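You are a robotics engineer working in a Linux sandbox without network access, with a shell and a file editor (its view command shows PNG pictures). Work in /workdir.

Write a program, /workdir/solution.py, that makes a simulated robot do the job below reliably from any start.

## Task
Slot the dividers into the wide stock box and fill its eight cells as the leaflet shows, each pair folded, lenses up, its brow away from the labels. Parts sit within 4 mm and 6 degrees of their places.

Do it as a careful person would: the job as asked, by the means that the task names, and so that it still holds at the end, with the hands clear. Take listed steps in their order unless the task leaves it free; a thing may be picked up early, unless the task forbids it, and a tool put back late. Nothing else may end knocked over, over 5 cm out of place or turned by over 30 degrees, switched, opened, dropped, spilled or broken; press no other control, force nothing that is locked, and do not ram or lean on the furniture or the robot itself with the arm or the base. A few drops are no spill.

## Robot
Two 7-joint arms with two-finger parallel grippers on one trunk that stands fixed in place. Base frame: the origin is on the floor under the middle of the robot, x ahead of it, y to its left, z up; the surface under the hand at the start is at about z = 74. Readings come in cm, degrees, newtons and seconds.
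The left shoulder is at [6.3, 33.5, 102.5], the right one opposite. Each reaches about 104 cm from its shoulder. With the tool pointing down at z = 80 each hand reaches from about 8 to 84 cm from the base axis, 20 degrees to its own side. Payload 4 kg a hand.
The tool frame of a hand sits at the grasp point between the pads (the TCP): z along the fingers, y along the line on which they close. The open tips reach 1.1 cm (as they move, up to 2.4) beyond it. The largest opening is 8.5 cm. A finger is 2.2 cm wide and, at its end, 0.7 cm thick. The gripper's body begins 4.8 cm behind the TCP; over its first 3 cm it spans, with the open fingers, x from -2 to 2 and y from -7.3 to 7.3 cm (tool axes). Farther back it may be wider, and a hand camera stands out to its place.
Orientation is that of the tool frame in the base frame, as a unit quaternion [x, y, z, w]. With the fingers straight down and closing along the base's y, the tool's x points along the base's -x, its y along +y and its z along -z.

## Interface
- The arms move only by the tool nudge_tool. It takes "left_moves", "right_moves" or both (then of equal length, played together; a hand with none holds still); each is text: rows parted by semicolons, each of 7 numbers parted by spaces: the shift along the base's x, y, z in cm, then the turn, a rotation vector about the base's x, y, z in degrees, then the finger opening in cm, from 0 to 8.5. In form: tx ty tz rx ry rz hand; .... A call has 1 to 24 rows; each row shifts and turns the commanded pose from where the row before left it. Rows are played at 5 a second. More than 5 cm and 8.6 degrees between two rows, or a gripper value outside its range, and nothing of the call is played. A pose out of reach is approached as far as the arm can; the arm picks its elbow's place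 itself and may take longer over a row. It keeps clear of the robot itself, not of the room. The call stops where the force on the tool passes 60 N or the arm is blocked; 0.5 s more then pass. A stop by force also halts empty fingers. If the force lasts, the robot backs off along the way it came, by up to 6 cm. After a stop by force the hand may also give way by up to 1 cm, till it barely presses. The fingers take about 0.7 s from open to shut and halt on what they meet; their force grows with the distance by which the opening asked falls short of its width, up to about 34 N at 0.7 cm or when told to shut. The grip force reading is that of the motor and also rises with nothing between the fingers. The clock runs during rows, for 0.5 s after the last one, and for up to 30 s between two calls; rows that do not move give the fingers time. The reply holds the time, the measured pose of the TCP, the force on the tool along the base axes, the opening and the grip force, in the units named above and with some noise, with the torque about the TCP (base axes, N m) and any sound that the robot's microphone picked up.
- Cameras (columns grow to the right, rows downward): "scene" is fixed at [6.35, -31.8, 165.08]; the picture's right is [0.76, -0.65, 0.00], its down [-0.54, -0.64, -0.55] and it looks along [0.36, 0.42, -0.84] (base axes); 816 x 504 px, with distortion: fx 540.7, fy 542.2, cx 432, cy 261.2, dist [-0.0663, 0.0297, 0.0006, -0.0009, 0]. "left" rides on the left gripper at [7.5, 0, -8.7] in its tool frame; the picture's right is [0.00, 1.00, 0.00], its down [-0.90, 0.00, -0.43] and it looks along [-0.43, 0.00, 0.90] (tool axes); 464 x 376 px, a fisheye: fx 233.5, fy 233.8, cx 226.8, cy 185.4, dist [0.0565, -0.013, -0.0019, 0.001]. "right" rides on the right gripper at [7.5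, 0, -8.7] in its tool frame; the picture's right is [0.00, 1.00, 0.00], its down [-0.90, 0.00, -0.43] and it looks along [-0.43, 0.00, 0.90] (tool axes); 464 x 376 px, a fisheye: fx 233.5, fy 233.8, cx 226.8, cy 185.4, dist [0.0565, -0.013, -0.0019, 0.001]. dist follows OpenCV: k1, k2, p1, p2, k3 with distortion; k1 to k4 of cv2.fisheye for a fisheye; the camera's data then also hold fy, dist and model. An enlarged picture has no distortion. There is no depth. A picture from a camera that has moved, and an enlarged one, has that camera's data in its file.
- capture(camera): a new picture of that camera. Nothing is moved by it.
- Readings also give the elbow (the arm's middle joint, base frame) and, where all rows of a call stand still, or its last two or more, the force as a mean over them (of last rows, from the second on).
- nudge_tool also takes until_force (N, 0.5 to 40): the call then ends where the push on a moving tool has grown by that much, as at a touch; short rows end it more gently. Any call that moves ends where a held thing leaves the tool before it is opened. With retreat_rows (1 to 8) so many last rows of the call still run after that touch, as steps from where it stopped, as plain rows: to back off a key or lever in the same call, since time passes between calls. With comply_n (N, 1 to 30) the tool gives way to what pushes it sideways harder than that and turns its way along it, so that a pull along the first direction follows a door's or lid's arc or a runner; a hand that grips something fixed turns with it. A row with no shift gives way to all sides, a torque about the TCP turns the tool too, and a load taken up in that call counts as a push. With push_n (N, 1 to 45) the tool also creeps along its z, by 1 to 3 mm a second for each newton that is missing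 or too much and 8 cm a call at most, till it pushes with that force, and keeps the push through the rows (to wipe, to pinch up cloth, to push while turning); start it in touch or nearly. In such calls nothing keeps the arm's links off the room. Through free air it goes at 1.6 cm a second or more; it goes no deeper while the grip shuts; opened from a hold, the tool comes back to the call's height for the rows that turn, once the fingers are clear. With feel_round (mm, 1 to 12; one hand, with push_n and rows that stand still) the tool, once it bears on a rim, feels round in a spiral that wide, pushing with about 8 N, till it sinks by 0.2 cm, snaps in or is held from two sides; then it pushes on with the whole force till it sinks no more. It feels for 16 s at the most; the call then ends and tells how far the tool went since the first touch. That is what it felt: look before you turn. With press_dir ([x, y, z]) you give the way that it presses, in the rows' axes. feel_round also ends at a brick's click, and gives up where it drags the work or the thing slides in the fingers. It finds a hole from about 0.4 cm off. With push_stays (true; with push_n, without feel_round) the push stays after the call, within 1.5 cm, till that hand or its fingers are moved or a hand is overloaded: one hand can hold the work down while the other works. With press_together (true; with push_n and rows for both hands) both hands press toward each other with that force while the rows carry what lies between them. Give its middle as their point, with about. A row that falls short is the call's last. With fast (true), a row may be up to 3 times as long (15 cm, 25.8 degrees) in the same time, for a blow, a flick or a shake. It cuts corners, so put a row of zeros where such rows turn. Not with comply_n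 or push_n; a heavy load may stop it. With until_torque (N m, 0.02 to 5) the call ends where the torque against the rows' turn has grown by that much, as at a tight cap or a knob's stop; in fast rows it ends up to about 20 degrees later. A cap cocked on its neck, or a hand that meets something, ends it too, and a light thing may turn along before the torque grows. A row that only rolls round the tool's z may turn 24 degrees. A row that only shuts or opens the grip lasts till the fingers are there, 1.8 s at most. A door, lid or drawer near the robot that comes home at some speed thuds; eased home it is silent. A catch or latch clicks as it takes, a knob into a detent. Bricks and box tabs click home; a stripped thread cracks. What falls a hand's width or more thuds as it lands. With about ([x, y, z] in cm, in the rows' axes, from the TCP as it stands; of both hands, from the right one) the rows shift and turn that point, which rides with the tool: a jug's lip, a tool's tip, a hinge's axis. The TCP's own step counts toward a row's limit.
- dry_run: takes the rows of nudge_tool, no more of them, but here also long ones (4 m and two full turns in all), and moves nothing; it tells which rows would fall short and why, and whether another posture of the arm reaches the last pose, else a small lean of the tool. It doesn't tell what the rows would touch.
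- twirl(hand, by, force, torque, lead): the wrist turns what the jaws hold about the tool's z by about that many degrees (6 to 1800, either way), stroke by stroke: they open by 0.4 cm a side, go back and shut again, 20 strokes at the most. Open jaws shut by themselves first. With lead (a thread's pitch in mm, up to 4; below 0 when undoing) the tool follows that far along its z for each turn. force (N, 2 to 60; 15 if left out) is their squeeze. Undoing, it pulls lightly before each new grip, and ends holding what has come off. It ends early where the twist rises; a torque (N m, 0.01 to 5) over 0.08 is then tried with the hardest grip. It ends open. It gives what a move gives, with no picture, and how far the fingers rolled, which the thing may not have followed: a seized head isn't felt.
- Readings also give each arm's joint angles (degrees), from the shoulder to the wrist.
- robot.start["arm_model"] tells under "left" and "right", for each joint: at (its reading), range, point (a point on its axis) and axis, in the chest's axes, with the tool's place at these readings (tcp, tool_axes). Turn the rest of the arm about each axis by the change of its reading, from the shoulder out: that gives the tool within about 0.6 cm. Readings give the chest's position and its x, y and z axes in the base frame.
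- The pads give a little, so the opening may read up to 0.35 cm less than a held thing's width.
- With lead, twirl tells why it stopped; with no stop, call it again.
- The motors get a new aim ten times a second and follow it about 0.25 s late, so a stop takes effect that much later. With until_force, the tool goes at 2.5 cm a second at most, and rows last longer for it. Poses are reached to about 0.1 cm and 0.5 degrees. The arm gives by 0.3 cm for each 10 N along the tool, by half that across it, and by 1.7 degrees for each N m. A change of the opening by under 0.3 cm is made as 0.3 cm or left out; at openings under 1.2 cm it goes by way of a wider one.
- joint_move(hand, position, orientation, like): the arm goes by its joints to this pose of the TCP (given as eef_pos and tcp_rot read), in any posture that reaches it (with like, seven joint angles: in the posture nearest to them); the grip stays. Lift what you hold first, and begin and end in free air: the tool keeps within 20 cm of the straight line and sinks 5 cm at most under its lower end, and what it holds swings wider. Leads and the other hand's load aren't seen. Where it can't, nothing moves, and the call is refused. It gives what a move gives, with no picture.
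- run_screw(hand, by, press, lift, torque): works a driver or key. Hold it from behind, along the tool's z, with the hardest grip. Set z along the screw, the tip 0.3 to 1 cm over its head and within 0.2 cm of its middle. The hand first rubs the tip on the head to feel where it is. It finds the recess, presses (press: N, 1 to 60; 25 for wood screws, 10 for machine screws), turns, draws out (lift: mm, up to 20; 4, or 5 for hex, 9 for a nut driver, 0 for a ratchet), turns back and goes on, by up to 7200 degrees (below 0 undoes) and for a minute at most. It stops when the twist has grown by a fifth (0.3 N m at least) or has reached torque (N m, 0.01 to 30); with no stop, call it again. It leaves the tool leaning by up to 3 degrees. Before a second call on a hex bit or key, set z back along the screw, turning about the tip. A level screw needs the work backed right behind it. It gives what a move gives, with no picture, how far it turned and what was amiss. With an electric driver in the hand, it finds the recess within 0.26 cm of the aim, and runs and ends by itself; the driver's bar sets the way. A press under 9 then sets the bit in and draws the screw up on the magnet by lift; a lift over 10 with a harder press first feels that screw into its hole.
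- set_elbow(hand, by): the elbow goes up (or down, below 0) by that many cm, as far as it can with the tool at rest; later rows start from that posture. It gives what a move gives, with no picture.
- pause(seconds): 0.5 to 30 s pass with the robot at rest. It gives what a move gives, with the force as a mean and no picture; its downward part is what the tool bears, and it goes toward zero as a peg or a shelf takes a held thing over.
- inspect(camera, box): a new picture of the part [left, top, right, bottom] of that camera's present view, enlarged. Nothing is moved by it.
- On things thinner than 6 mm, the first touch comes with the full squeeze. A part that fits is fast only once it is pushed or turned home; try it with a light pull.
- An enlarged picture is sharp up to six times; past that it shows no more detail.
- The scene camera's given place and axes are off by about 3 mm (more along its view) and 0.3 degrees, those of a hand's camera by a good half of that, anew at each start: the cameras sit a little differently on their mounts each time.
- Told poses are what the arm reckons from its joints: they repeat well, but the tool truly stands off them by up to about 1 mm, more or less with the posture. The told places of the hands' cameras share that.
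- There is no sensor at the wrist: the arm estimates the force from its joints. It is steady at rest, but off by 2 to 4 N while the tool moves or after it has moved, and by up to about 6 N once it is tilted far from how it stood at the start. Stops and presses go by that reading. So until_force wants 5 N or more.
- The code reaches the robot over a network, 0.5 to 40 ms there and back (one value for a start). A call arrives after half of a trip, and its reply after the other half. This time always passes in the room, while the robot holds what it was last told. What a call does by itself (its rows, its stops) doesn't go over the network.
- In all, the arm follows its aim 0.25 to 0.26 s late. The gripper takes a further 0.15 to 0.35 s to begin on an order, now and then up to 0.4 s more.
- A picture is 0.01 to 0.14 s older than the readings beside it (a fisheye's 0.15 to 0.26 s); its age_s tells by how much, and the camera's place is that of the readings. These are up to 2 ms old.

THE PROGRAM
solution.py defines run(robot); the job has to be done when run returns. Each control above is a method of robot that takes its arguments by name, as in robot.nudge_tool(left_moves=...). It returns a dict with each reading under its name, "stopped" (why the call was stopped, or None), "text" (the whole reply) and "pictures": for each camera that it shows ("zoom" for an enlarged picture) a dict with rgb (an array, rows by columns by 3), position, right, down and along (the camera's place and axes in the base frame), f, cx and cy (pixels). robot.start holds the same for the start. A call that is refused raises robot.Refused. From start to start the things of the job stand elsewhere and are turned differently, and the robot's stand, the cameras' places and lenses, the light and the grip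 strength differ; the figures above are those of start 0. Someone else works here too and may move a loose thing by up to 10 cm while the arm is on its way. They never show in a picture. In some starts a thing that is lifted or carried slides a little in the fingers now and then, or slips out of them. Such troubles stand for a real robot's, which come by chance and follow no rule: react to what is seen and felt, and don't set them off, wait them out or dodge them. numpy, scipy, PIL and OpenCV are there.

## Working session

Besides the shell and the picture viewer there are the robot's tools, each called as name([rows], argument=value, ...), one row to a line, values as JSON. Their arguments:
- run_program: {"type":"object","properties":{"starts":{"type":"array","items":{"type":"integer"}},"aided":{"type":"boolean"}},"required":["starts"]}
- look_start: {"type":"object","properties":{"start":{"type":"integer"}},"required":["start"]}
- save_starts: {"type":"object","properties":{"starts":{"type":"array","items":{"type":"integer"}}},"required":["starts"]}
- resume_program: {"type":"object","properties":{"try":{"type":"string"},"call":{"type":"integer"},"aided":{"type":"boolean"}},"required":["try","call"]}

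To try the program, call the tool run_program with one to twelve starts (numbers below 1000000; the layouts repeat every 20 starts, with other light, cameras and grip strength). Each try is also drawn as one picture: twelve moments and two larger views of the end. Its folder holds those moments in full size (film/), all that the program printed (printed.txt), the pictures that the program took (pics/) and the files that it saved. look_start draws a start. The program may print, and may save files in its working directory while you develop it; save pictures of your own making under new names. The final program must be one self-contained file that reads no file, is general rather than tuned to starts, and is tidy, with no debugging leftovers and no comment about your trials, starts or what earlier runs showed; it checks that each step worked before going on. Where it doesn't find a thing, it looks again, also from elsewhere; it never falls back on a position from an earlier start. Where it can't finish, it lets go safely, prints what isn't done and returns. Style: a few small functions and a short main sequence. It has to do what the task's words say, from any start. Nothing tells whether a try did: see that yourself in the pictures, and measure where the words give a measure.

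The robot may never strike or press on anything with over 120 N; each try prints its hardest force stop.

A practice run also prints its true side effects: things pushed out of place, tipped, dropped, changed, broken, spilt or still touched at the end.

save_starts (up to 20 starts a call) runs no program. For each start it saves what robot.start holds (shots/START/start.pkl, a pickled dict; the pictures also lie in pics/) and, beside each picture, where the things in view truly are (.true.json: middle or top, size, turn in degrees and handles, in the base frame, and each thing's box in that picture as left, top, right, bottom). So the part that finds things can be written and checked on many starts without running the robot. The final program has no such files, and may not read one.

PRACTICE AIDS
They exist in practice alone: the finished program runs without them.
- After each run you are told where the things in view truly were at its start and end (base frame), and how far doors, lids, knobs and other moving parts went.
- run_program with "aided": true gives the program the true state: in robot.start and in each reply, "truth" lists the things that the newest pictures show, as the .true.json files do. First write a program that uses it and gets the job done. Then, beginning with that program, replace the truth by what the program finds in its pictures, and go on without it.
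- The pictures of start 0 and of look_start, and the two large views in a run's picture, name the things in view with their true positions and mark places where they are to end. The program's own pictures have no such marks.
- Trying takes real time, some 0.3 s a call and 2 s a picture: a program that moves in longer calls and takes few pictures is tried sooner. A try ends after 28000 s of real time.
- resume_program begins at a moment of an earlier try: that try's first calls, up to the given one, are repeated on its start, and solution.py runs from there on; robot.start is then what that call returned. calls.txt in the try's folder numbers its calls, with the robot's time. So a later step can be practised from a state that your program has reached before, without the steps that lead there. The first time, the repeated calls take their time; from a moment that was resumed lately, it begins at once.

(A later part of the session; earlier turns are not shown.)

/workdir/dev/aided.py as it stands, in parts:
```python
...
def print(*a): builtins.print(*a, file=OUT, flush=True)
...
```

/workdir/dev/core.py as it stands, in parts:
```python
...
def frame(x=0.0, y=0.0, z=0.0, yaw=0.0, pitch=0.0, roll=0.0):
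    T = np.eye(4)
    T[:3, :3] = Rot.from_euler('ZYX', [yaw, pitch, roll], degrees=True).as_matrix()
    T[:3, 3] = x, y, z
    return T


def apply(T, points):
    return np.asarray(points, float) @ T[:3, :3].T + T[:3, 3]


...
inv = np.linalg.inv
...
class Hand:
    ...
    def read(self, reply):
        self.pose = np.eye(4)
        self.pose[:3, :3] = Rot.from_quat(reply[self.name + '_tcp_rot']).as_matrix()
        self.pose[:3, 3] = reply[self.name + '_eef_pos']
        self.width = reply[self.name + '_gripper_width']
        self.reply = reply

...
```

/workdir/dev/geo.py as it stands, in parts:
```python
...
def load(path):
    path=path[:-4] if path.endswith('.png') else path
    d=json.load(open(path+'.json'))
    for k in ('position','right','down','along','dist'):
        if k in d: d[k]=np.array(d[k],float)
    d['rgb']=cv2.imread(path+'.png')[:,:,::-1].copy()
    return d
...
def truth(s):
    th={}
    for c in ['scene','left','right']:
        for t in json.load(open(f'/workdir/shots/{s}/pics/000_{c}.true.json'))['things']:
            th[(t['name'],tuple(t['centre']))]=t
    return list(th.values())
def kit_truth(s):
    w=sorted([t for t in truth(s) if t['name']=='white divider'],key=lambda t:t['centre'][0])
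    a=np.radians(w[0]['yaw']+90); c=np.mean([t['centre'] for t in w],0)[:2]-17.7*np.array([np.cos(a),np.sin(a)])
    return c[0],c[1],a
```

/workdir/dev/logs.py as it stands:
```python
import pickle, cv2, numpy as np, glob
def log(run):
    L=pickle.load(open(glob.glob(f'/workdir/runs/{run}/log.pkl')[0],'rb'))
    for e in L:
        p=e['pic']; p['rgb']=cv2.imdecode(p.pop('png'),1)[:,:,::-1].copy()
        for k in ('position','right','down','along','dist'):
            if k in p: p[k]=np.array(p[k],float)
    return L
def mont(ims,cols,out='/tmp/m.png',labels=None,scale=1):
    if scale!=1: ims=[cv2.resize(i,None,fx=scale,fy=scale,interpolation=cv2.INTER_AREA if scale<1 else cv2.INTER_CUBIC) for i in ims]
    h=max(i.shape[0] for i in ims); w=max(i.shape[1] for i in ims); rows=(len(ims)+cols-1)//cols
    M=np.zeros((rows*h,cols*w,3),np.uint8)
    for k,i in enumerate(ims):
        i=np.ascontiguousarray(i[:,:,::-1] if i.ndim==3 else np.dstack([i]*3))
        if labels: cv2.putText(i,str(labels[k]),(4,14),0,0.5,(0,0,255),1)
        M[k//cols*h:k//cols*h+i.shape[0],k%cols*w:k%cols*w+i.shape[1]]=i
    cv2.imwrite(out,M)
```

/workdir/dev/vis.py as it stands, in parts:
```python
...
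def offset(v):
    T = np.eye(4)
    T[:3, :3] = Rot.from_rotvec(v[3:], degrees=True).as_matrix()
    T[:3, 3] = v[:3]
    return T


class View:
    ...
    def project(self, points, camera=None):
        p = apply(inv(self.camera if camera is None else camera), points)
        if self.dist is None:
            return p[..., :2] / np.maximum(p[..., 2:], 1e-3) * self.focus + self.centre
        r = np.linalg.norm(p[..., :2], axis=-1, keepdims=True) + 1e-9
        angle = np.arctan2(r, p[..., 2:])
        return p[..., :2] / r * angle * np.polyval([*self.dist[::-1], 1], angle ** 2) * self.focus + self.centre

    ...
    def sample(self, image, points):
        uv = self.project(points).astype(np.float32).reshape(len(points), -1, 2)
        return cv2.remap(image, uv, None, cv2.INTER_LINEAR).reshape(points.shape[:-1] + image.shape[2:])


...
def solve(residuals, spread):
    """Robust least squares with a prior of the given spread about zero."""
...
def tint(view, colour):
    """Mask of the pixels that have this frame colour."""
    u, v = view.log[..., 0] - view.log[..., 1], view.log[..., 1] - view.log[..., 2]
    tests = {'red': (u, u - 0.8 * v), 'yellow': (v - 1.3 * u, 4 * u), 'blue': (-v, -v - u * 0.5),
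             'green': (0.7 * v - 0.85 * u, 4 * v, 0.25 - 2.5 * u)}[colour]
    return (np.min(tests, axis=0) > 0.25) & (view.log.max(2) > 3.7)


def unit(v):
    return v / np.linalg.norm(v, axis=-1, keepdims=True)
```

View /tmp/m.png

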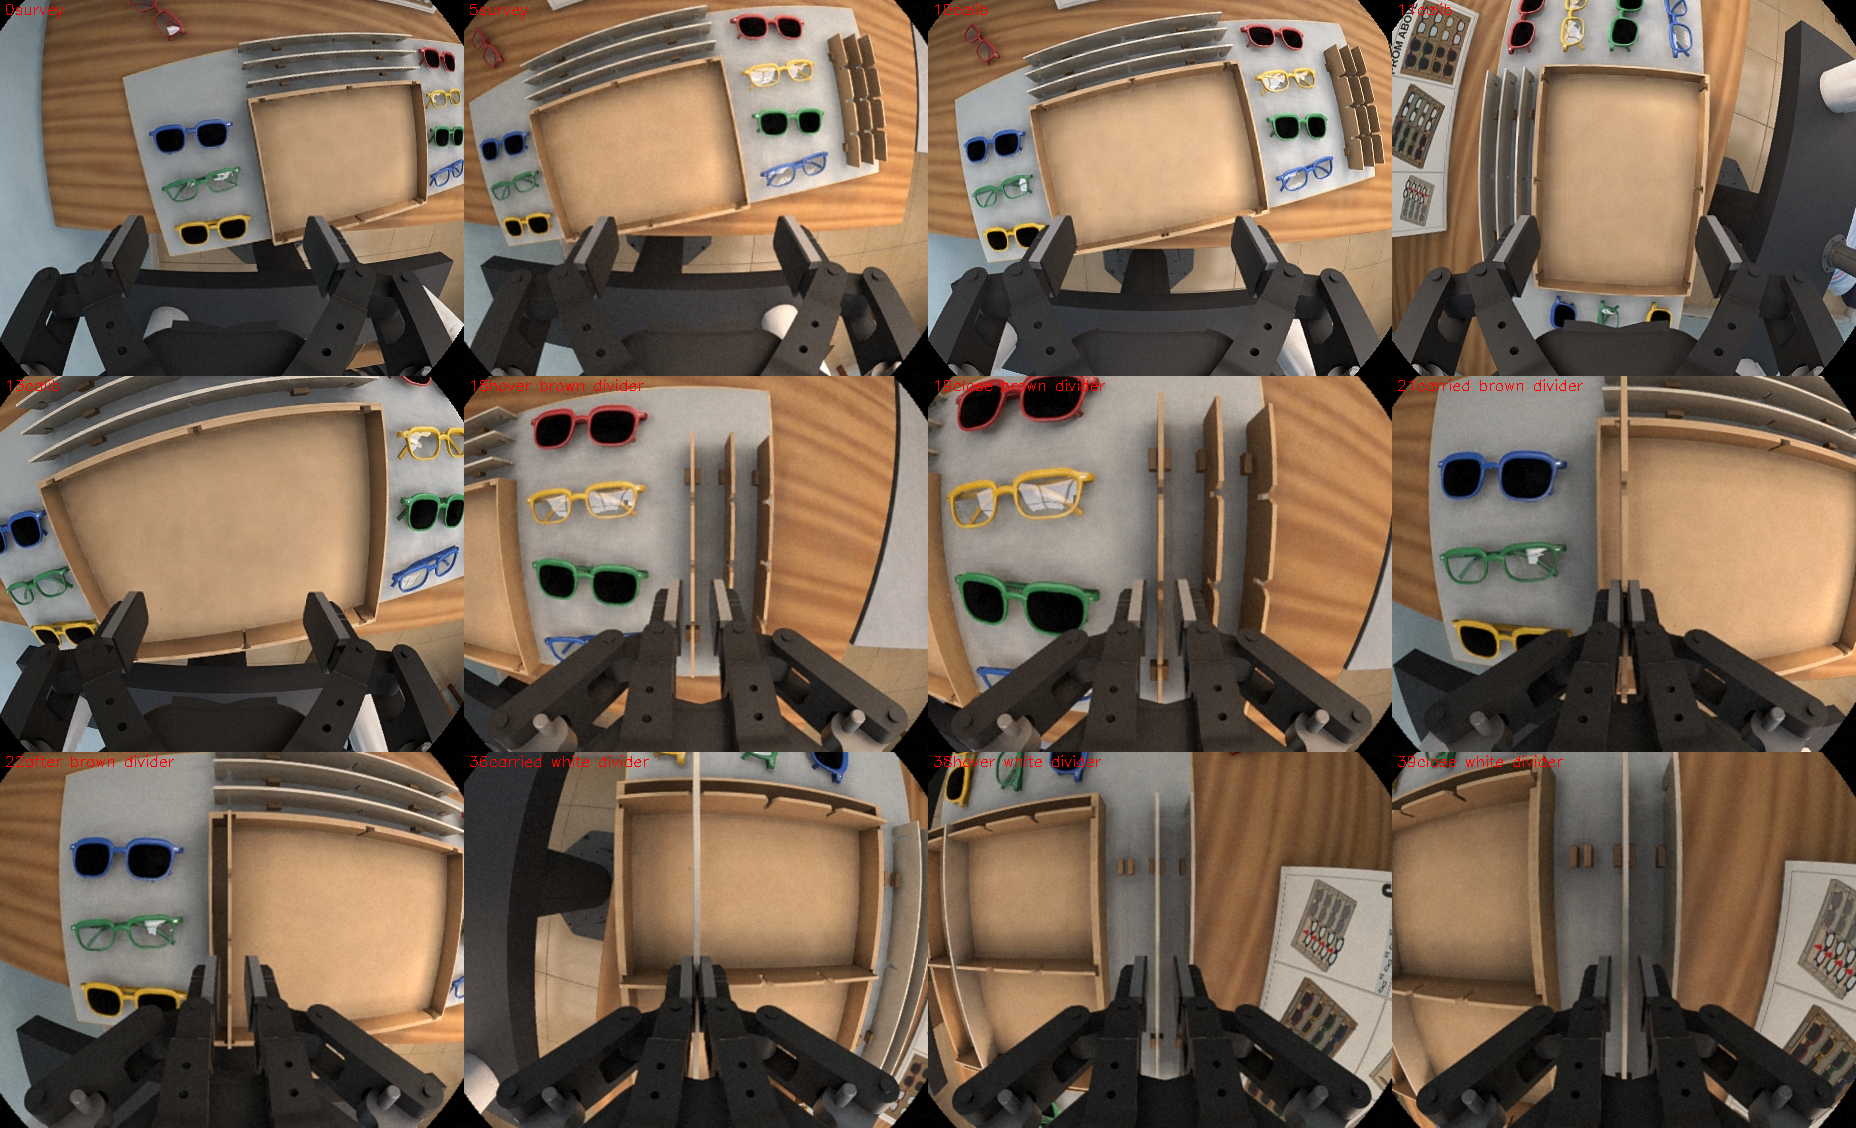

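View /workdir/start0/pics/000_scene.png

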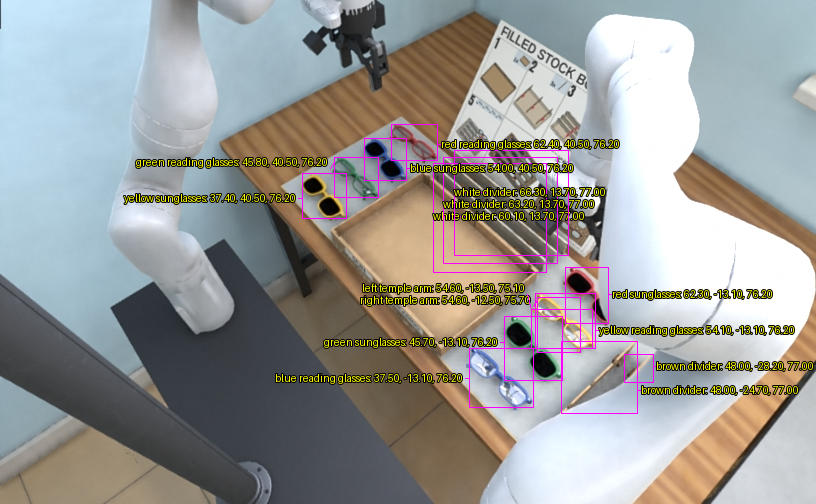

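```bash
cd /workdir; for d in runs/012_* runs/013_*; do echo "$d: $(grep -E 'SLID|LOST|MOVED' $d/out.txt | cut -c1-75 | tr '\n' '|')"; done | cut -c1-700; cat > dev/s2.py <<'E'
import sys; sys.path.insert(0,'dev')
from logs import *; from geo import *
L=log('013_start4')
for i in (0,1,2): print({k:(np.round(v,3).tolist() if k!='rgb' and not isinstance(v,str) and v is not None else getattr(v,'shape',v)) for k,v in L[i]['pic'].items()})
names=set()
for s in range(20):
    T=truth(s); x,y,a=kit_truth(s)
    names|={t['name'] for t in T}
print(names)
print([t for t in truth(0) if 'temple' in t['name']])
E
python dev/s2.py
```

```text
runs/012_start0: 
runs/012_start1: 
runs/013_start10:   SLID carried [ 0.    0.02 -0.61] ([45.6, 13.6, 82.7], 0.0, 0, [80.6, 84.9|  SLID lifted [-0.   -0.16 -0.4 ] yaw 1.1 ([37.4, 25.3, 82.3], -93.0, 21, [|  SLID carried [ 0.05 -0.15 -0.42] yaw 1.2 ([42.6, 6.0, 82.1], -89.0, 22, [|  SLID carried [ 0.46 -0.16  0.22] yaw 2.9 ([37.1, 6.1, 82.8], -87.0, 0, [8|  SLID lifted [-0.95  0.95 -6.21] yaw 11.0 ([44.8, 26.4, 76.4], -77.0, 65, |  SLID carried [-0.95  0.95 -6.21] yaw 11.0 ([44.8, 26.4, 76.4], -77.0, 65,|  LOST green reading glasses ([44.8, 26.4, 76.4], -77.0, 66, [74.4, 78.4])|
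runs/013_start11:   SLID lifted [-0.09 -0.03 -6.09] ([57.9, -24.8, 77.0], 0.0, 7, [74.9, 79.1|  SLID carried [-0.09 -0.03 -6.09] ([57.9, -24.8, 77.0], 0.0, 7, [74.9, 79.|  LOST brown divider [([57.9, -24.8, 77.0], 0.0, 7, [74.9, 79.1]), ([58.0, |
runs/013_start15:   SLID carried [ 0.04 -0.04 -0.54] ([46.4, 7.3, 82.7], 12.0, 0, [80.5, 84.8|
runs/013_start16:   SLID carried [ 0.05 -0.09 -0.41] ([55.7, 18.5, 82.9], 0.0, 1, [80.7, 85.1|  SLID carried [-0.04 -0.01 -0.36] ([49.6, 3.7, 83.0], -90.0, 4, [79.8, 86.|
runs/013_start17:   SLID carried [ 0.25 -0.24  0.16] yaw 1.8 ([42.8, -8.8, 82.7], -88.0, 2, [|
runs/013_start18: 
runs/013_start19:   MOVED(close) blue sunglasses ([59.0, 35.5, 76.2], -96.0, 5, [74.8, 77.6])|
runs/013_start2:   SLID lifted [ 0.14 -0.05 -6.24] ([53.2, 3.9, 77.0], -90.0, 0, [74.9, 79.1|  SLID carried [ 0.14 -0.05 -6.24] ([53.2, 3.9, 77.0], -90.0, 0, [74.9, 79.|  LOST white divider [([29.6, 3.7, 77.4], -90.0, 0, [75.3, 79.5]), ([53.2, |
runs/013_start4: 
runs/013_start5: 
runs/013_start6: 
runs/013_start7:   SLID lifted [-0.15 -0.06 -0.31] ([66.4, 8.6, 83.0], -90.0, 3, [80.1, 85.9|  SLID carried [-0.11 -0.11 -0.29] ([51.5, 8.5, 83.0], -90.0, 3, [79.9, 86.|
{'position': [48.64, 20.14, 113.99], 'right': [0.0, -1.0, 0.003], 'down': [-0.972, 0.001, 0.234], 'along': [-0.234, -0.003, -0.972], 'f': 233.5, 'cx': 226.8, 'cy': 185.4, 'fy': 233.8, 'dist': [0.056, -0.013, -0.002, 0.001], 'model': 'fisheye', 'age_s': 0.201, 'rgb': (376, 464, 3)}
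{'position': [48.64, 20.14, 113.99], 'right': [0.0, -1.0, 0.003], 'down': [-0.972, 0.001, 0.234], 'along': [-0.234, -0.003, -0.972], 'f': 322.6, 'cx': 424.3, 'cy': 421.2, 'age_s': 0.207, 'rgb': (464, 464, 3)}
{'position': [48.63, 20.14, 113.99], 'right': [0.0, -1.0, 0.003], 'down': [-0.972, 0.001, 0.234], 'along': [-0.234, -0.003, -0.972], 'f': 305.8, 'cx': 20.3, 'cy': 419.6, 'age_s': 0.224, 'rgb': (464, 464, 3)}
{'yellow sunglasses', 'white divider', 'green sunglasses', 'yellow reading glasses', 'blue reading glasses', 'red reading glasses', 'green reading glasses', 'right temple arm', 'blue sunglasses', 'red sunglasses', 'left temple arm', 'brown divider'}
[{'name': 'right temple arm', 'centre': [54.6, -12.5, 75.7], 'moves': 'turns', 'axis': [-1.0, -0.03, -0.04], 'pivot': [54.9, -6.3, 76.3], 'now': 87.6, 'shut_open': [88.0, 0.0], 'box': [162, 124, 245, 145]}, {'name': 'left temple arm', 'centre': [54.6, -13.5, 75.1], 'moves': 'turns', 'axis': [1.0, 0.03, 0.04], 'pivot': [55.4, -19.7, 75.1], 'now': 85.0, 'shut_open': [85.0, 0.0], 'box': [164, 122, 242, 146]}]grep: runs/012_start0/out.txt: No such file or directory
grep: runs/012_start1/out.txt: No such file or directory
```

```bash
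cd /workdir; cat > dev/s2.py <<'E'
import sys; sys.path.insert(0,'dev')
from logs import *; from geo import *
for s in range(20):
    T=truth(s); x,y,a=kit_truth(s)
    print(s,round(x,1),round(y,1),round(np.degrees(a)),sorted({t['now'] for t in T if 'temple' in t['name']}), len([t for t in T if 'glasses' in t['name']]))
L=log('013_start10')
print([ (i,e['tag']) for i,e in enumerate(L) if 'reading' in e['tag']])
print({t['name'] for e in L for t in e['truth']})
E
python dev/s2.py; ls runs/013_start10 runs/013_start10/film; grep -h -E "dz|touch|STOP" runs/013_*/out.txt | cut -c1-130 | head -30
```

```text
0 45.5 13.7 0 [85.0, 87.6] 8
1 50.5 -1.3 0 [85.0, 87.6] 8
2 35.5 3.7 0 [85.0, 87.6] 8
3 35.5 -1.3 0 [87.6] 8
4 44.5 -2.3 12 [87.6] 8
5 50.5 -6.3 0 [85.0, 87.6] 8
6 45.5 3.7 0 [85.0, 87.6] 8
7 45.5 8.7 0 [85.0, 87.6] 8
8 45.5 8.7 0 [85.0, 87.6] 8
9 50.5 -1.3 0 [87.6] 8
10 45.5 -1.3 0 [85.0, 87.6] 8
11 55.5 13.7 0 [85.0, 87.6] 8
12 40.5 3.7 0 [85.0, 87.6] 8
13 45.5 -1.3 0 [85.0, 87.6] 8
14 35.5 3.7 0 [85.0, 87.6] 8
15 49.5 -7.3 12 [85.0, 87.6] 8
16 55.5 3.7 0 [85.0, 87.6] 8
17 45.5 -1.3 0 [85.0, 87.6] 8
18 40.5 8.7 0 [85.0, 87.6] 8
19 50.5 8.7 0 [87.6] 8
[(72, 'hoverzoom blue reading glasses'), (73, 'close blue reading glasses'), (74, 'lifted blue reading glasses'), (75, 'carriedwide blue reading glasses'), (76, 'carried blue reading glasses'), (77, 'after blue reading glasses'), (78, 'hoverzoom green reading glasses'), (79, 'close green reading glasses'), (80, 'lifted green reading glasses'), (81, 'carriedwide green reading glasses'), (82, 'carried green reading glasses'), (83, 'lost green reading glasses'), (84, 'hoverzoom yellow reading glasses'), (85, 'close yellow reading glasses'), (86, 'lifted yellow reading glasses'), (87, 'carriedwide yellow reading glasses'), (88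, 'carried yellow reading glasses'), (89, 'after yellow reading glasses'), (90, 'hoverzoom red reading glasses'), (91, 'close red reading glasses'), (92, 'lifted red reading glasses'), (93, 'carriedwide red reading glasses'), (94, 'carried red reading glasses'), (95, 'after red reading glasses')]
{'blue reading glasses', 'blue sunglasses', 'wide stock box', 'red reading glasses', 'yellow reading glasses', 'right temple arm', 'brown divider', 'stock box leaflet', 'red sunglasses', 'green reading glasses', 'white divider', 'green sunglasses', 'stock box board', 'left temple arm', 'yellow sunglasses'}
runs/013_start10:
calls.txt
film
film.png
log.pkl
out.txt
pics
printed.txt
solution.py

runs/013_start10/film:
00_0s.png
01_27s.png
02_54s.png
03_74s.png
04_94s.png
05_113s.png
06_142s.png
07_167s.png
08_198s.png
09_236s.png
10_293s.png
11_342s.png
brown divider right dz 0.57 err [0. 0. 0.] 0 w 0.27 F [0.9, 0.5, 1.1] J [64, 48, 13, 81, 4, 42, -58] el [21, -5, 130] stopped
yellow sunglasses left dz 0.04 err [-0.6  0.   0. ] yaw -90.0 5 w 4.96 F [-1.3, 1.9, 4.5] J [47, 41, 11, 103, 3, 44, -40] el [25, 
red sunglasses right dz 2.83 err [-0.5  0.1  0. ] yaw -90.0 5 w 4.87 F [0.5, -1.9, 1.8] J [69, 40, 26, 103, -41, 38, -20] el [16, 
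  !!STOP left [44.33 28.41 84.47] [44.29664566 28.43698939 84.4562952 ] w 3.76 F [-0.2, 1.6, -1.2] J [29, 29, 18, 113, 4, 42, -18]
  !!STOP left [ 51.4  -24.73  86.13] [ 51.37883429 -24.7         86.31822198] w 0.00 F [1.5, -1.6, -0.6] J [58, 64, 5, 36, 8, 73, 
brown divider right dz 0.55 err [-0.  -0.1  0. ] 0 w 0.28 F [-1.8, -0.3, 1.8] J [60, 43, 16, 95, -4, 32, -34] el [21, -8, 133] sto
yellow sunglasses left dz -0.01 err [0.3 0.1 0. ] yaw -76.0 5 w 4.93 F [-0.6, -0.4, 2.8] J [50, 48, 10, 87, 0, 56, -54] el [27, 10
brown divider right dz 0.46 err [0.1 0.1 0. ] 0 w 0.26 F [-1.0, -0.9, 2.3] J [62, 63, 29, 52, -16, 59, -43] el [24, 0, 121] stop
brown divider right dz 2.50 err [0.1 0.  0. ] 0 w 0.28 F [-0.9, -0.9, -1.5] J [51, 29, 30, 123, -23, 19, -4] el [20, -17, 139] s
  touch on pick w 5.80 F [0.0, -0.5, -1.4] J [62, 59, 8, 60, 0, 71, -52] el [23, 1, 124] stopped in row 4 (left hand): the force o
  !!STOP left [ 39.69 -15.06  88.62] [ 40.17 -15.2   90.24] w 5.75 F [-0.7, 0.0, -0.5] J [62, 52, 9, 55, 1, 82, -50] el [22, 4, 12
brown divider right dz -0.01 err [0.  0.3 0. ] 0 w 0.27 F [0.0, -2.0, 5.7] J [65, 64, 22, 49, -8, 60, -53] el [22, 1, 121] 
  !!STOP right [53.18  6.12 86.26] [53.2         6.07883429 86.31822198] w 0.00 F [-0.8, 1.4, 0.1] J [26, 46, -14, 76, -3, 50, 56]
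brown divider right dz -0.02 err [0.  0.3 0. ] 0 w 0.29 F [-0.8, -0.5, 5.3] J [61, 49, 20, 84, -6, 40, -44] el [22, -6, 130] 
brown divider right dz 1.38 err [0.2 0.  1.4] 7 w 0.32 F [-0.9, -0.2, -0.1] J [72, 54, 26, 70, -10, 51, -51] el [17, -1, 127] st
  touch on pick w 5.83 F [-1.4, -1.7, 3.0] J [17, 30, 20, 134, 7, 17, -2] el [26, 27, 139] stopped in row 4 (left hand): the force
  !!STOP left [36.35 38.29 89.04] [36.89 38.29 89.84] w 5.72 F [-0.7, -1.0, -0.6] J [21, 14, 23, 127, 10, 39, -2] el [16, 30, 143]
```

```bash
cd /workdir; cat > dev/gl.py <<'E'


def wire(kind):
    """Centre lines of a folded pair (x toward the brow, z out of the lenses): points, tangents, which are front."""
    s = 1.0 if kind == 'sunglasses' else 0.79
    rim = [(2.08, 3.5), (2.04, 5.05), (1.35, 5.8), (0.05, 5.9), (-1.25, 5.57), (-1.92, 4.8), (-2.1, 3.4),
           (-1.9, 1.88), (-1.05, 1.14), (0, 0.94), (1.28, 0.92), (2.03, 1.8), (2.08, 3.5)]
    front = [[(x * s, y, 0.6 - 0.0112 * y * y) for x, y in rim],
             [(0.55 * s, 0.76, 0.55), (1.06 * s, 0, 0.57)], [(1.03 * s, 5.9, 0.05), (1.27 * s, 6.73, -0.2)]]
    temples = [[(1.57 * s, 6.5, -0.35), (1.4 * s, 0.55, -0.4), (0.78, -2.6, -0.65), (-1.3, -5.58, -0.63)],
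               [(1.62 * s, -6.5, -0.33), (1.47 * s, -0.5, -0.9), (0.7, 2.55, -1.44), (-1.31, 5.55, -1.73)]]
    lines = [np.multiply(line, [1, side, 1]) for line in front for side in (1, -1)] + [np.array(t) for t in temples]
    rows = [[*a + (b - a) * t, *unit(b - a), i < 6] for i, line in enumerate(lines) for a, b in zip(line, line[1:])
            for n in [round(np.linalg.norm(b - a) / 0.15)] for t in (np.arange(n) + 0.5) / n]
    rows = np.array(rows)
    return rows[:, :3], rows[:, 3:6], rows[:, 6] > 0


WIRES = {kind: wire(kind) for kind in ('sunglasses', 'reading glasses')}
LENSES = np.array([[x, y * side, 0.4] for x in (-0.7, 0, 0.7) for y in (2.4, 3.4, 4.4) for side in (1, -1)])


def wire_gaps(view, rays, T, kind):
    """For each ray: the nearest point of the wire, the normal there, the signed gap along it and the distance."""
    points, tangents, _ = WIRES[kind]
    eye, rays = apply(inv(T), view.camera[:3, 3]), rays @ T[:3, :3]
    j = cKDTree(unit(points - eye)).query(rays)[1]
    normal = unit(np.cross(rays, tangents[j]))
    return points[j], normal, ((points[j] - eye) * normal).sum(1), np.linalg.norm(np.cross(points[j] - eye, rays), axis=1)


def fit_wire(sightings, T, kind, spread, reaches=(2, 1.5, 1, 1, 0.7, 0.7, 0.5, 0.5, 0.4, 0.4, 0.4, 0.4)):
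    """Pose of a pair whose wire passes through the rays of the sightings, starting from T."""
    v, prior = np.zeros(6), np.diag(np.array(spread, float) ** -2)
    for reach in reaches:
        normal_matrix, gradient = prior.copy(), prior @ v
        for view, rays in sightings:
            points, normal, gap, distance = wire_gaps(view, rays, T @ offset(v), kind)
            J = np.c_[normal, np.radians(np.cross(points, normal))]
            weight = 400 / len(rays) / reach ** 2 / (1 + (distance / reach) ** 4)
            normal_matrix += J.T @ (J * weight[:, None])
            gradient += J.T @ (gap * weight)
        v -= np.linalg.solve(normal_matrix, gradient)
    return T @ offset(v)


def wire_score(sightings, T, colour, kind):
    """Between 0 and 1: how well the pose explains the coloured pixels, and they cover its front, in the worst view."""
    points, _, front = WIRES[kind]
    scores = []
    for view, rays in sightings:
        explained = np.mean(np.exp(-(wire_gaps(view, rays, T, kind)[3] / 0.45) ** 4))
        covered = view.sample(tint(view, colour).astype(np.float32), apply(T, points[front]))
        clear = view.sample(view.clear, apply(T, points[front]))
        scores.append(explained * covered.sum() / max(np.maximum(clear, covered).sum(), 0.4 * front.sum()))
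    return min(scores)


def thin(rays, n=500):
    return rays[np.linspace(0, len(rays) - 1, min(n, len(rays))).astype(int)]


def coloured_rays(view, colour):
    return view.rays(np.argwhere(tint(view, colour))[:, ::-1])
E
cat > dev/t7.py <<'E'
import sys,time,os; sys.path.insert(0,'dev')
from logs import *
for f in ('core','vis','gl'): exec(open(f'dev/{f}.py').read())
np.set_printoptions(precision=2,suppress=True,linewidth=150)
cal=pickle.load(open('dev/cal.pkl','rb')); rng=np.random.default_rng(0); R={}; ims=[]
for run in sorted(os.listdir('runs')):
    if run[:3] not in('012','013'): continue
    for i,e in enumerate(log(run)):
        if run=='013_start11' or 'glasses' not in e['tag']: continue
        tag,name=e['tag'].split(' ',1); t=[t for t in e['truth'] if t['name']==name]
        if not t: continue
        t=t[0]; colour,kind=name.split(' ',1)
        v=View(e['pic'],cal[run,e['hand']]); T=frame(*t['centre'],t['yaw']+90,roll=5)
        rays=coloured_rays(v,colour)
        if len(rays)<50: print('few',run,i); continue
        S=T@offset(rng.normal(size=6)*[.3,.3,.2,2,2,3])
        rays=thin(rays[wire_gaps(v,rays,S,kind)[3]<1.5])
        F=fit_wire([(v,rays)],S,kind,[1,1,1,10,20,10]); E=inv(T)@F; err=np.r_[E[:3,3],Rot.from_matrix(E[:3,:3]).as_rotvec(degrees=True)]
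        sc=wire_score([(v,rays)],F,colour,kind); dark=np.mean(v.sample(v.log,apply(F,LENSES)).max(1)<3.9)
        if abs(t['tilt']-5)<=1: R.setdefault((tag,kind),[]).append(np.r_[err,sc,dark])
        if abs(t['tilt']-5)>1 or sc<0.6 or abs(err[:3]).max()>0.3:
            print(run,i,e['tag'],t['tilt'],err,'%.2f %.2f'%(sc,dark)); im=e['pic']['rgb'].copy()
            for u in v.project(apply(F,WIRES[kind][0])).astype(int): cv2.circle(im,tuple(u),1,(255,255,255),-1)
            ims.append(im)
for k in sorted(R): a=np.array(R[k]); print(k,len(a),a.mean(0),a.std(0),a[:,6:].min(0),a[:,7].max())
mont(ims[:12],4)
E
time python dev/t7.py | tail -50
```

```text
013_start10 71 after red sunglasses 5 [-0.03  0.11  0.37 -1.91  5.79 -0.07] 0.97 1.00
013_start10 80 lifted green reading glasses 65 [-0.56  0.38  3.12  3.74 48.1  -5.47] 0.04 0.00
013_start10 81 carriedwide green reading glasses 65 [-0.39  0.35  3.22 12.21 51.42 -0.16] 0.09 0.00
013_start10 82 carried green reading glasses 65 [-0.36  0.45  3.15 10.51 47.14 -5.09] 0.06 0.00
013_start10 83 lost green reading glasses 66 [-0.05  0.05 -0.23  0.54 55.01 -0.01] 0.72 0.00
013_start10 90 hoverzoom red reading glasses 5 [ 0.4  -0.04  0.22  0.59  5.4  -0.35] 0.96 0.00
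013_start10 91 close red reading glasses 5 [ 0.3  -0.22 -0.35 -0.24  3.62 -0.55] 0.96 0.00
013_start10 93 carriedwide red reading glasses 3 [ 0.12  0.02  0.15 -1.05 -4.18 -0.14] 0.93 0.00
013_start10 94 carried red reading glasses 3 [ 0.18  0.02  0.35 -0.57 -8.26 -0.06] 0.91 0.00
013_start10 95 after red reading glasses 5 [0.08 0.03 0.55 0.44 3.31 0.08] 0.97 0.00
013_start15 54 hoverzoom green sunglasses 5 [ 0.17 -0.14  0.37 -0.19  4.2  -0.4 ] 0.97 1.00
013_start15 56 lifted green sunglasses 4 [ 0.19 -0.16  0.36 -0.91 -2.46 -0.79] 0.94 1.00
013_start15 67 close red sunglasses 5 [ 0.21 -0.2   0.51 -0.85  3.03 -0.24] 0.97 1.00
013_start15 68 lifted red sunglasses 4 [ 0.22 -0.09  0.48 -0.87 -7.1  -0.47] 0.92 1.00
013_start15 69 carriedwide red sunglasses 4 [ 0.2  -0.08  0.34 -0.62  1.64 -0.92] 0.96 1.00
013_start15 70 carried red sunglasses 4 [ 0.2  -0.1   0.33 -0.86  1.98 -0.51] 0.91 1.00
013_start15 72 hoverzoom blue reading glasses 5 [ 0.18 -0.12  0.35 -1.18  2.44 -0.05] 0.97 0.00
013_start15 77 after blue reading glasses 5 [ 0.22 -0.08  0.54 -0.44  4.52 -0.3 ] 0.97 0.00
013_start15 84 hoverzoom yellow reading glasses 5 [ 0.22 -0.11  0.33 -1.65  3.72 -0.04] 0.97 0.00
013_start15 85 close yellow reading glasses 5 [ 0.3  -0.17  0.38 -0.53  2.21 -0.41] 0.97 0.00
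013_start15 87 carriedwide yellow reading glasses 4 [ 0.26 -0.05  0.39 -1.04 -3.4  -0.56] 0.94 0.00
013_start15 88 carried yellow reading glasses 4 [ 0.21 -0.01  0.37 -2.46 -3.25  0.49] 0.91 0.00
013_start15 89 after yellow reading glasses 5 [ 0.15 -0.06  0.31  0.51  2.55 -0.85] 0.96 0.00
013_start16 80 lifted green reading glasses 3 [ 0.09 -0.07  0.14 -2.81 -2.74  0.54] 0.97 0.00
013_start16 81 carriedwide green reading glasses 3 [ 0.1   0.    0.13 -1.5  -3.43 -0.17] 0.94 0.00
013_start16 82 carried green reading glasses 3 [ 0.09 -0.05  0.17 -0.96 -4.88 -0.38] 0.95 0.00
013_start16 83 after green reading glasses 5 [ 0.08 -0.01  0.36 -0.29  4.95 -0.1 ] 0.97 0.00
013_start16 89 after yellow reading glasses 5 [-0.01  0.02  0.36 -0.03  6.12 -0.27] 0.89 0.00
013_start16 93 carriedwide red reading glasses 3 [ 0.16 -0.    0.24 -0.85 -2.82 -0.61] 0.93 0.00
013_start16 94 carried red reading glasses 3 [ 0.13 -0.03  0.24 -1.1  -4.64 -0.39] 0.93 0.00
013_start17 59 after green sunglasses 5 [ 0.05  0.1   0.37 -0.56  4.08 -0.19] 0.94 1.00
013_start17 77 after blue reading glasses 5 [-0.02  0.14  0.31  0.55  5.14 -0.14] 0.95 0.00
013_start17 87 carriedwide yellow reading glasses 2 [ 0.17  0.03  0.22 -2.81 -0.98  0.22] 0.88 0.00
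013_start17 88 carried yellow reading glasses 2 [ 0.19  0.04  0.28 -3.2  -3.4   0.95] 0.91 0.00
013_start19 49 close blue sunglasses 5 [ -1.03  -0.98   1.02  -5.94 -19.53  -0.9 ] 0.46 0.94
013_start19 82 close green reading glasses 5 [ 0.34 -0.05  0.07  0.17  2.49 -0.54] 0.97 0.00
013_start19 94 close red reading glasses 5 [ 0.3  -0.08  0.31 -0.96  2.73 -0.21] 0.97 0.00
013_start4 65 after yellow sunglasses 5 [ 0.04  0.1   0.31  0.21 -0.29 -0.91] 0.84 1.00
('after', 'reading glasses') 34 [ 0.04 -0.01  0.21 -0.16  4.24 -0.26  0.94  0.  ] [0.12 0.08 0.13 0.58 1.28 0.35 0.04 0.  ] [0.84 0.  ] 0.0
('after', 'sunglasses') 39 [ 0.03  0.    0.18 -0.52  3.48 -0.31  0.94  1.  ] [0.09 0.08 0.1  0.78 1.79 0.36 0.05 0.  ] [0.81 1.  ] 1.0
('carried', 'reading glasses') 28 [ 0.09 -0.03  0.19 -1.07 -4.24  0.26  0.93  0.  ] [0.1  0.05 0.08 0.61 1.73 0.42 0.02 0.01] [0.86 0.  ] 0.05555555555555555
('carried', 'sunglasses') 36 [ 0.06 -0.04  0.15 -0.69  2.84 -0.4   0.92  1.  ] [0.07 0.05 0.08 0.41 2.03 0.36 0.02 0.  ] [0.87 1.  ] 1.0
('carriedwide', 'reading glasses') 28 [ 0.09 -0.02  0.15 -1.09 -2.4   0.2   0.93  0.01] [0.11 0.06 0.08 0.63 1.67 0.45 0.05 0.02] [0.67 0.  ] 0.05555555555555555
('carriedwide', 'sunglasses') 36 [ 0.08 -0.    0.15 -0.81  2.23 -0.33  0.94  1.  ] [0.06 0.06 0.08 0.56 1.56 0.4  0.03 0.  ] [0.82 1.  ] 1.0
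('close', 'reading glasses') 27 [ 0.11 -0.03  0.09 -0.55  2.39 -0.22  0.97  0.  ] [0.12 0.08 0.15 0.47 0.84 0.24 0.01 0.  ] [0.95 0.  ] 0.0
('close', 'sunglasses') 34 [ 0.03 -0.05  0.11 -1.14  2.97 -0.19  0.94  1.  ] [0.21 0.18 0.21 0.9  4.03 0.22 0.08 0.01] [0.46 0.94] 1.0
('hoverzoom', 'reading glasses') 35 [ 0.07  0.01  0.19 -0.22  3.96 -0.18  0.96  0.  ] [0.12 0.06 0.11 0.76 0.73 0.31 0.01 0.  ] [0.94 0.  ] 0.0
('hoverzoom', 'sunglasses') 43 [ 0.06 -0.01  0.12 -0.82  4.46 -0.11  0.96  1.  ] [0.09 0.06 0.1  0.58 0.91 0.29 0.01 0.  ] [0.92 1.  ] 1.0
('lifted', 'reading glasses') 32 [ 0.05 -0.03  0.14 -1.07 -3.11  0.06  0.94  0.  ] [0.1  0.06 0.05 0.59 1.07 0.42 0.03 0.02] [0.88 0.  ] 0.1111111111111111
('lifted', 'sunglasses') 37 [ 0.05 -0.05  0.13 -0.87 -0.13 -0.36  0.92  1.  ] [0.07 0.06 0.1  0.53 2.51 0.41 0.02 0.  ] [0.83 1.  ] 1.0
real	0m17.891s
user	0m17.196s
sys	0m0.813s
```

```bash
cd /workdir; cat > dev/t8.py <<'E'
import sys,time,os; sys.path.insert(0,'dev')
from logs import *
for f in ('core','vis','gl'): exec(open(f'dev/{f}.py').read())
np.set_printoptions(precision=2,suppress=True,linewidth=150)
cal=pickle.load(open('dev/cal.pkl','rb')); ims=[]
L=log('013_start4')
for i in (48,49,52,54,72,73,76,84):
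    e=L[i]; tag,name=e['tag'].split(' ',1); t=[t for t in e['truth'] if t['name']==name][0]; colour,kind=name.split(' ',1)
    v=View(e['pic'],cal['013_start4',e['hand']]); T=frame(*t['centre'],t['yaw']+90,roll=5)
    rays=coloured_rays(v,colour); rays=thin(rays[wire_gaps(v,rays,T,kind)[3]<1.5])
    F=fit_wire([(v,rays)],T,kind,[1,1,.01,.1,.1,10])
    im=e['pic']['rgb'].copy(); m=tint(v,colour); im[m]=im[m]*.6+100
    uv=v.project(apply(F,WIRES[kind][0])); c=uv.mean(0); s=900/(np.ptp(uv[:,0])+40)
    M=np.array([[s,0,450-s*c[0]],[0,s,200-s*c[1]]]); im=cv2.warpAffine(im,M,(900,400),flags=cv2.INTER_CUBIC)
    for u in (uv*s+M[:,2]).astype(int): cv2.circle(im,tuple(u),2,(255,0,255),-1)
    ims.append(im)
mont(ims,2)
E
python dev/t8.py
```

```text
(no output)
```

View /tmp/m.png

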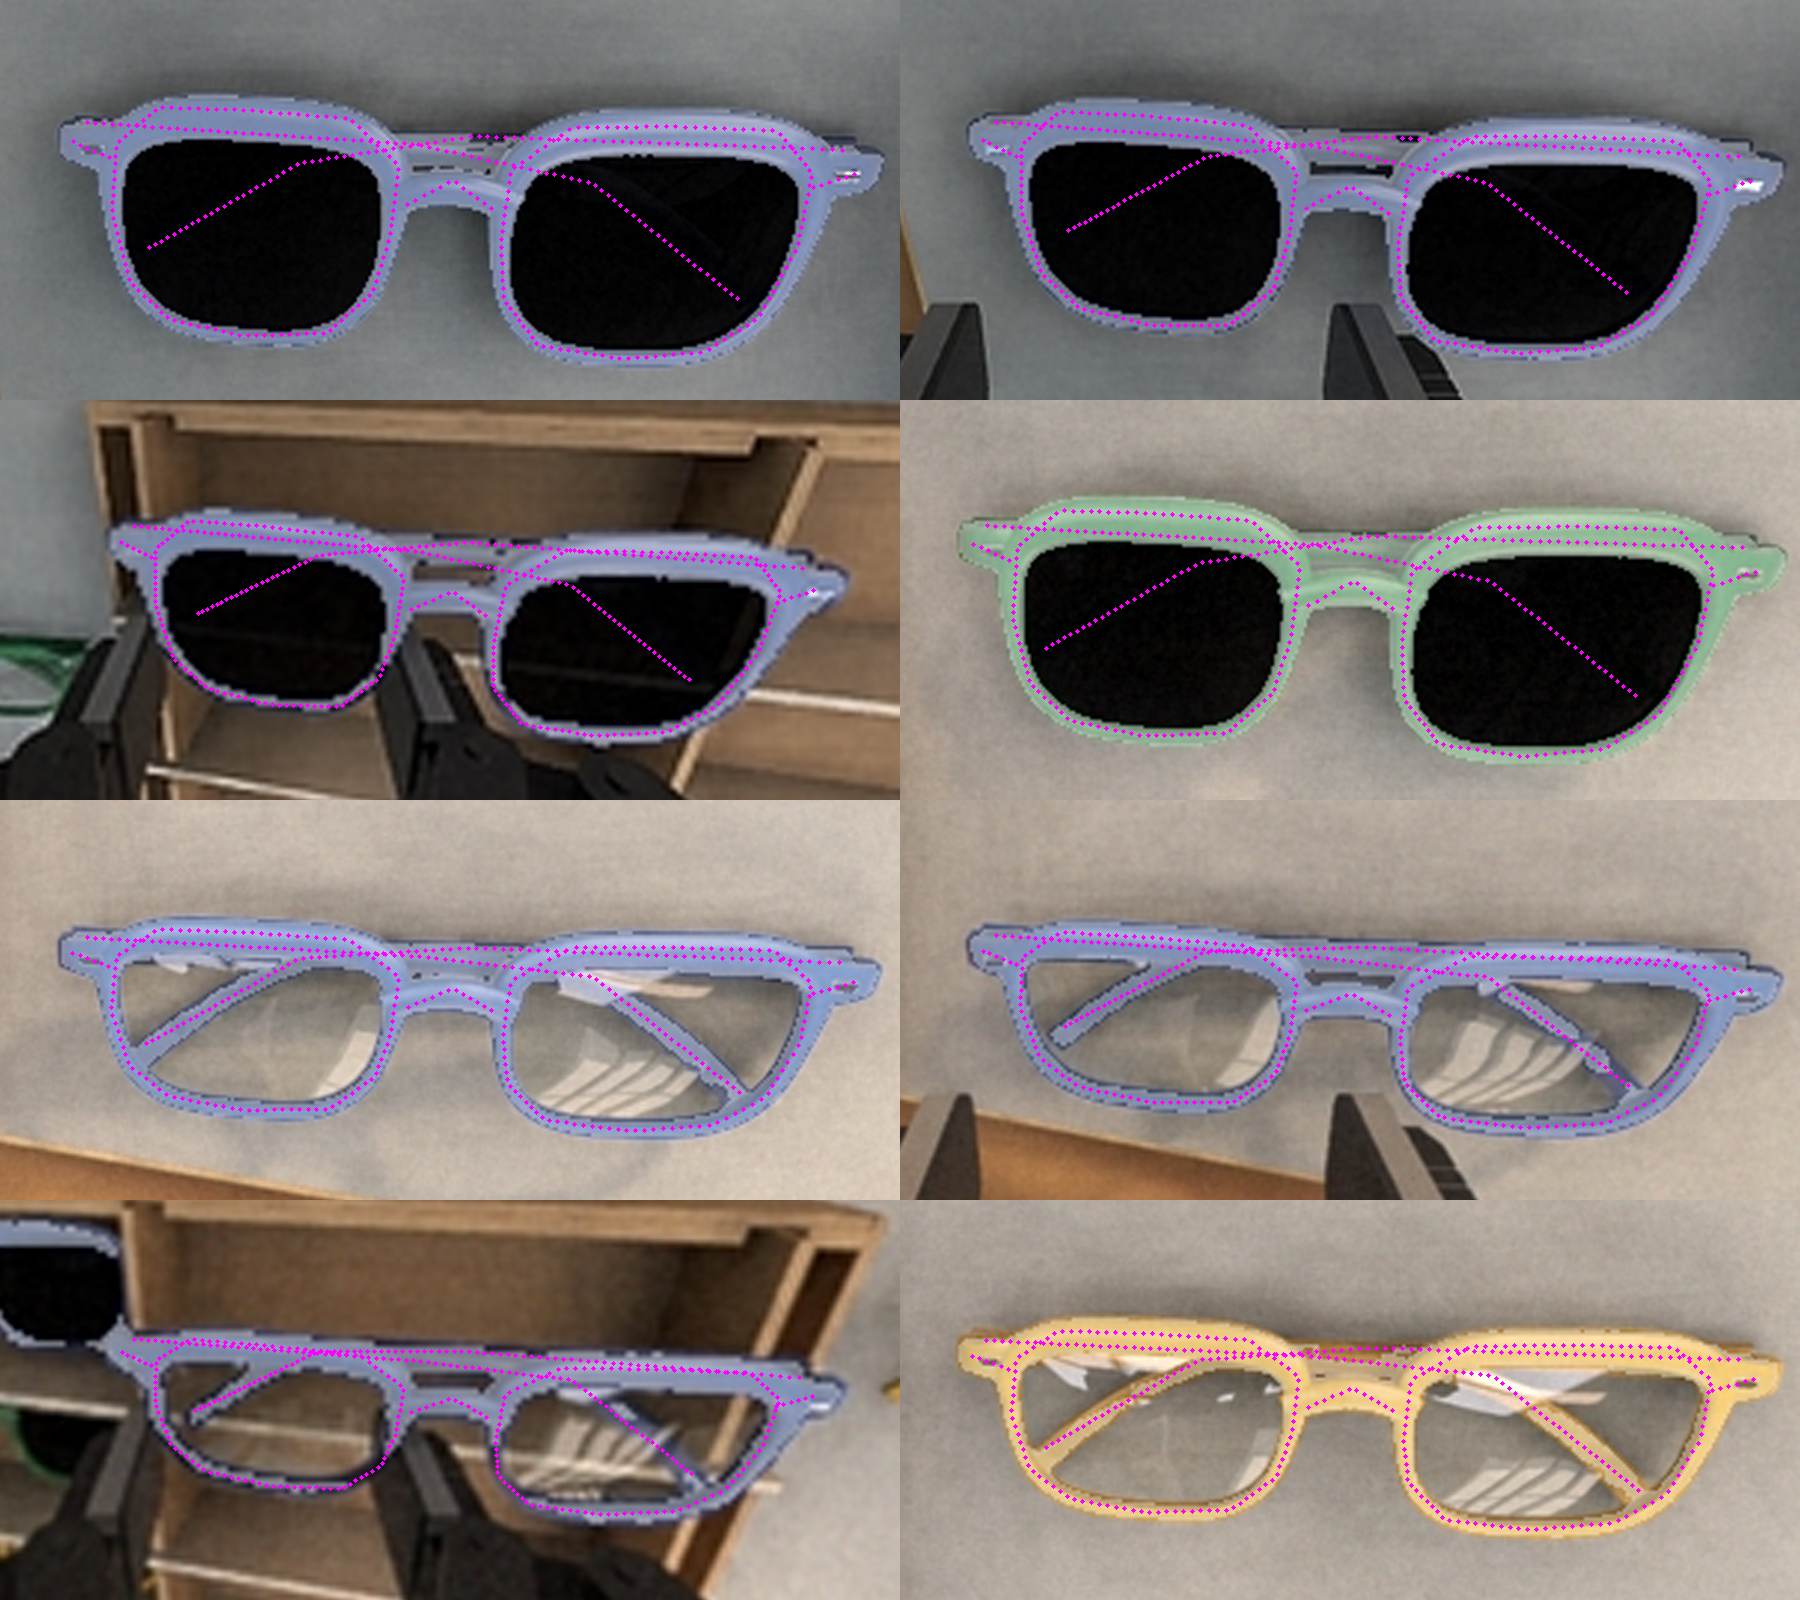

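```bash
cd /workdir; cat > dev/t9.py <<'E'
import sys,time,os; sys.path.insert(0,'dev')
from logs import *
exec(open('dev/core.py').read()); exec(open('dev/vis.py').read())
np.set_printoptions(precision=2,suppress=True,linewidth=150)
D=pickle.load(open('dev/gdata.pkl','rb')); rng=np.random.default_rng(0)
# columns: x(sun), x(reading), y, z, r
rim=[(2.05,3.5,.33),(1.95,4.9,.33),(1.35,5.7,.27),(0.05,5.85,.2),(-1.25,5.55,.18),(-1.9,4.75,.18),(-2.1,3.4,.18),(-1.9,1.9,.18),(-1.1,1.15,.18),(0,.94,.18),(1.2,1.0,.22),(1.92,1.85,.33)]
P=[(x,y,.6-.0112*y*y,r) for x,y,r in rim]+[(.6,.8,.55,.2),(.85,0,.65,.2),(1.2,5.9,.1,.3),(1.25,6.65,-.15,.3)]
P+=[(1.4,6.5,-.4,.25),(1.35,.55,-.45,.22),(.78,-2.6,-.65,.18),(-1.3,-5.58,-.63,.16),(1.4,-6.5,-.4,.25),(1.35,-.5,-.95,.22),(.7,2.55,-1.44,.18),(-1.31,5.55,-1.73,.16)]
P=np.array(P); C0=np.c_[P[:,0],P[:,0]*.79,P[:,1:]]; C0[[18,19,22,23],1]=C0[[18,19,22,23],0]; C=C0.copy()
lines=[(list(range(12))+[0],1),(list(range(12))+[0],-1),([12,13],1),([12,13],-1),([14,15],1),([14,15],-1),([16,17,18,19],1),([20,21,22,23],1)]
def basis(C):
    B=[];S=[];Tn=[]
    for idx,s in lines:
        for a,b in zip(idx,idx[1:]):
            n=max(1,round(np.linalg.norm(C[a]-C[b])/0.12))
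            for t in (np.arange(n)+.5)/n:
                w=np.zeros(len(C)); w[a]=1-t; w[b]=t; B.append(w); S.append([1,s,1])
    return np.array(B),np.array(S)
V=[]
for ki,kind in enumerate(('sun','reading')):
    S=[d for d in D if kind in d['name'] and d['res']>10]; dirs=np.array([d['cam']/np.linalg.norm(d['cam']) for d in S])
    w=np.array([d['res'] for d in S])/(np.exp(-((dirs[:,None]-dirs)**2).sum(2)/0.03).sum(1))
    for k in rng.choice(len(S),min(140,len(S)),p=w/w.sum(),replace=False):
        d=S[k]; v=View.__new__(View); v.__dict__=d['view']; m=np.unpackbits(d['mask'])[:np.prod(d['shape'])].reshape(d['shape'])>0
        uv=np.vstack([np.argwhere(m[1:]!=m[:-1])+[.5,0],np.argwhere(m[:,1:]!=m[:,:-1])+[0,.5]])[:,::-1]; uv=uv[rng.choice(len(uv),min(len(uv),900),replace=False)]
        T=d['T']@frame(roll=5); V.append(dict(k=ki,r=v.rays(uv)@T[:3,:3],c=apply(inv(T),v.camera[:3,3]),v=np.zeros(6)))
for it in range(30):
    B,Sg=basis(C[:,[0,2,3]]); A=np.zeros((C.size,C.size)); b=np.zeros(C.size); rs=[]; tol=max(.1,.3*.85**it)
    for o in V:
        X=(B@C[:,[o['k'],2,3]])*Sg; R=B@C[:,4]
        E=inv(offset(o['v'])); c=apply(E,o['c']); r=o['r']@E[:3,:3].T
        j=cKDTree(unit(X-c)).query(r,6)[1]; d=X[j]-c; d=d-(d*r[:,None]).sum(2,keepdims=True)*r[:,None]; dist=np.linalg.norm(d,axis=2)
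        m=(dist-R[j]).argmin(1); a=np.arange(len(j)); j=j[a,m]; n=unit(d[a,m]); e=dist[a,m]-R[j]
        W=1/(1+(e/tol)**4)*60/len(e)/0.1**2
        J=np.c_[n,np.cross(X[j],n)*np.pi/180]; Pr=np.diag(1/np.array([.08,.08,.08,.3,.3,.35])**2)
        g5=np.zeros((len(j),5)); g5[:,[o['k'],2,3]]=n*Sg[j]; g5[:,4]=-1
        G=(B[j][:,:,None]*g5[:,None,:]).reshape(len(j),-1)
        H=inv(J.T@(J*W[:,None])+Pr); g=J.T@(W*e)+Pr@o['v']; K=G.T@(J*W[:,None])
        A+=G.T@(G*W[:,None])-K@H@K.T; b+=G.T@(W*e)-K@H@g; o['v']=o['v']-H@g; rs.append(np.median(abs(e)))
    Pr=np.eye(C.size)/0.05**2; Pr[13*5+2,13*5+2]=1e8
    C=C-np.linalg.solve(A+Pr,b+Pr@(C-C0).ravel()).reshape(-1,5)
print(np.mean(rs),np.mean([o['v'] for o in V],0),np.std([o['v'] for o in V],0)); print(C); pickle.dump(C,open('dev/gmodel2.pkl','wb'))
E
time python dev/t9.py
```

```text
0.035572451954231955 [ 0.02 -0.03  0.01 -0.11 -0.   -0.09] [0.08 0.06 0.06 0.06 0.02 0.08]
[[ 2.12  1.63  3.49  0.52  0.31]
 [ 1.98  1.54  5.01  0.36  0.32]
 [ 1.25  1.19  5.88  0.32  0.27]
 [ 0.    0.12  5.89  0.32  0.17]
 [-1.26 -0.96  5.53  0.31  0.16]
 [-1.9  -1.51  4.77  0.36  0.17]
 [-2.08 -1.64  3.37  0.46  0.16]
 [-1.88 -1.5   1.92  0.55  0.16]
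 [-1.16 -0.92  1.21  0.57  0.15]
 [-0.03  0.07  0.92  0.57  0.17]
 [ 1.19  1.11  0.96  0.64  0.28]
 [ 1.98  1.56  1.76  0.6   0.31]
 [ 0.66  0.51  0.85  0.57  0.19]
 [ 1.04  0.79  0.    0.67  0.31]
 [ 1.07  0.81  6.25  0.33  0.09]
 [ 1.42  1.12  6.77 -0.12  0.26]
 [ 1.48  1.19  6.59 -0.46  0.22]
 [ 1.46  1.    0.57 -0.56  0.19]
 [ 0.85  0.74 -2.66 -0.61  0.15]
 [-1.29 -1.31 -5.6  -0.61  0.18]
 [ 1.51  1.25 -6.53 -0.52  0.25]
 [ 1.4   1.12 -0.45 -1.05  0.14]
 [ 0.7   0.87  2.56 -1.44  0.11]
 [-1.3  -1.39  5.53 -1.61  0.25]]
real	0m14.035s
user	0m27.205s
sys	0m0.494s
```

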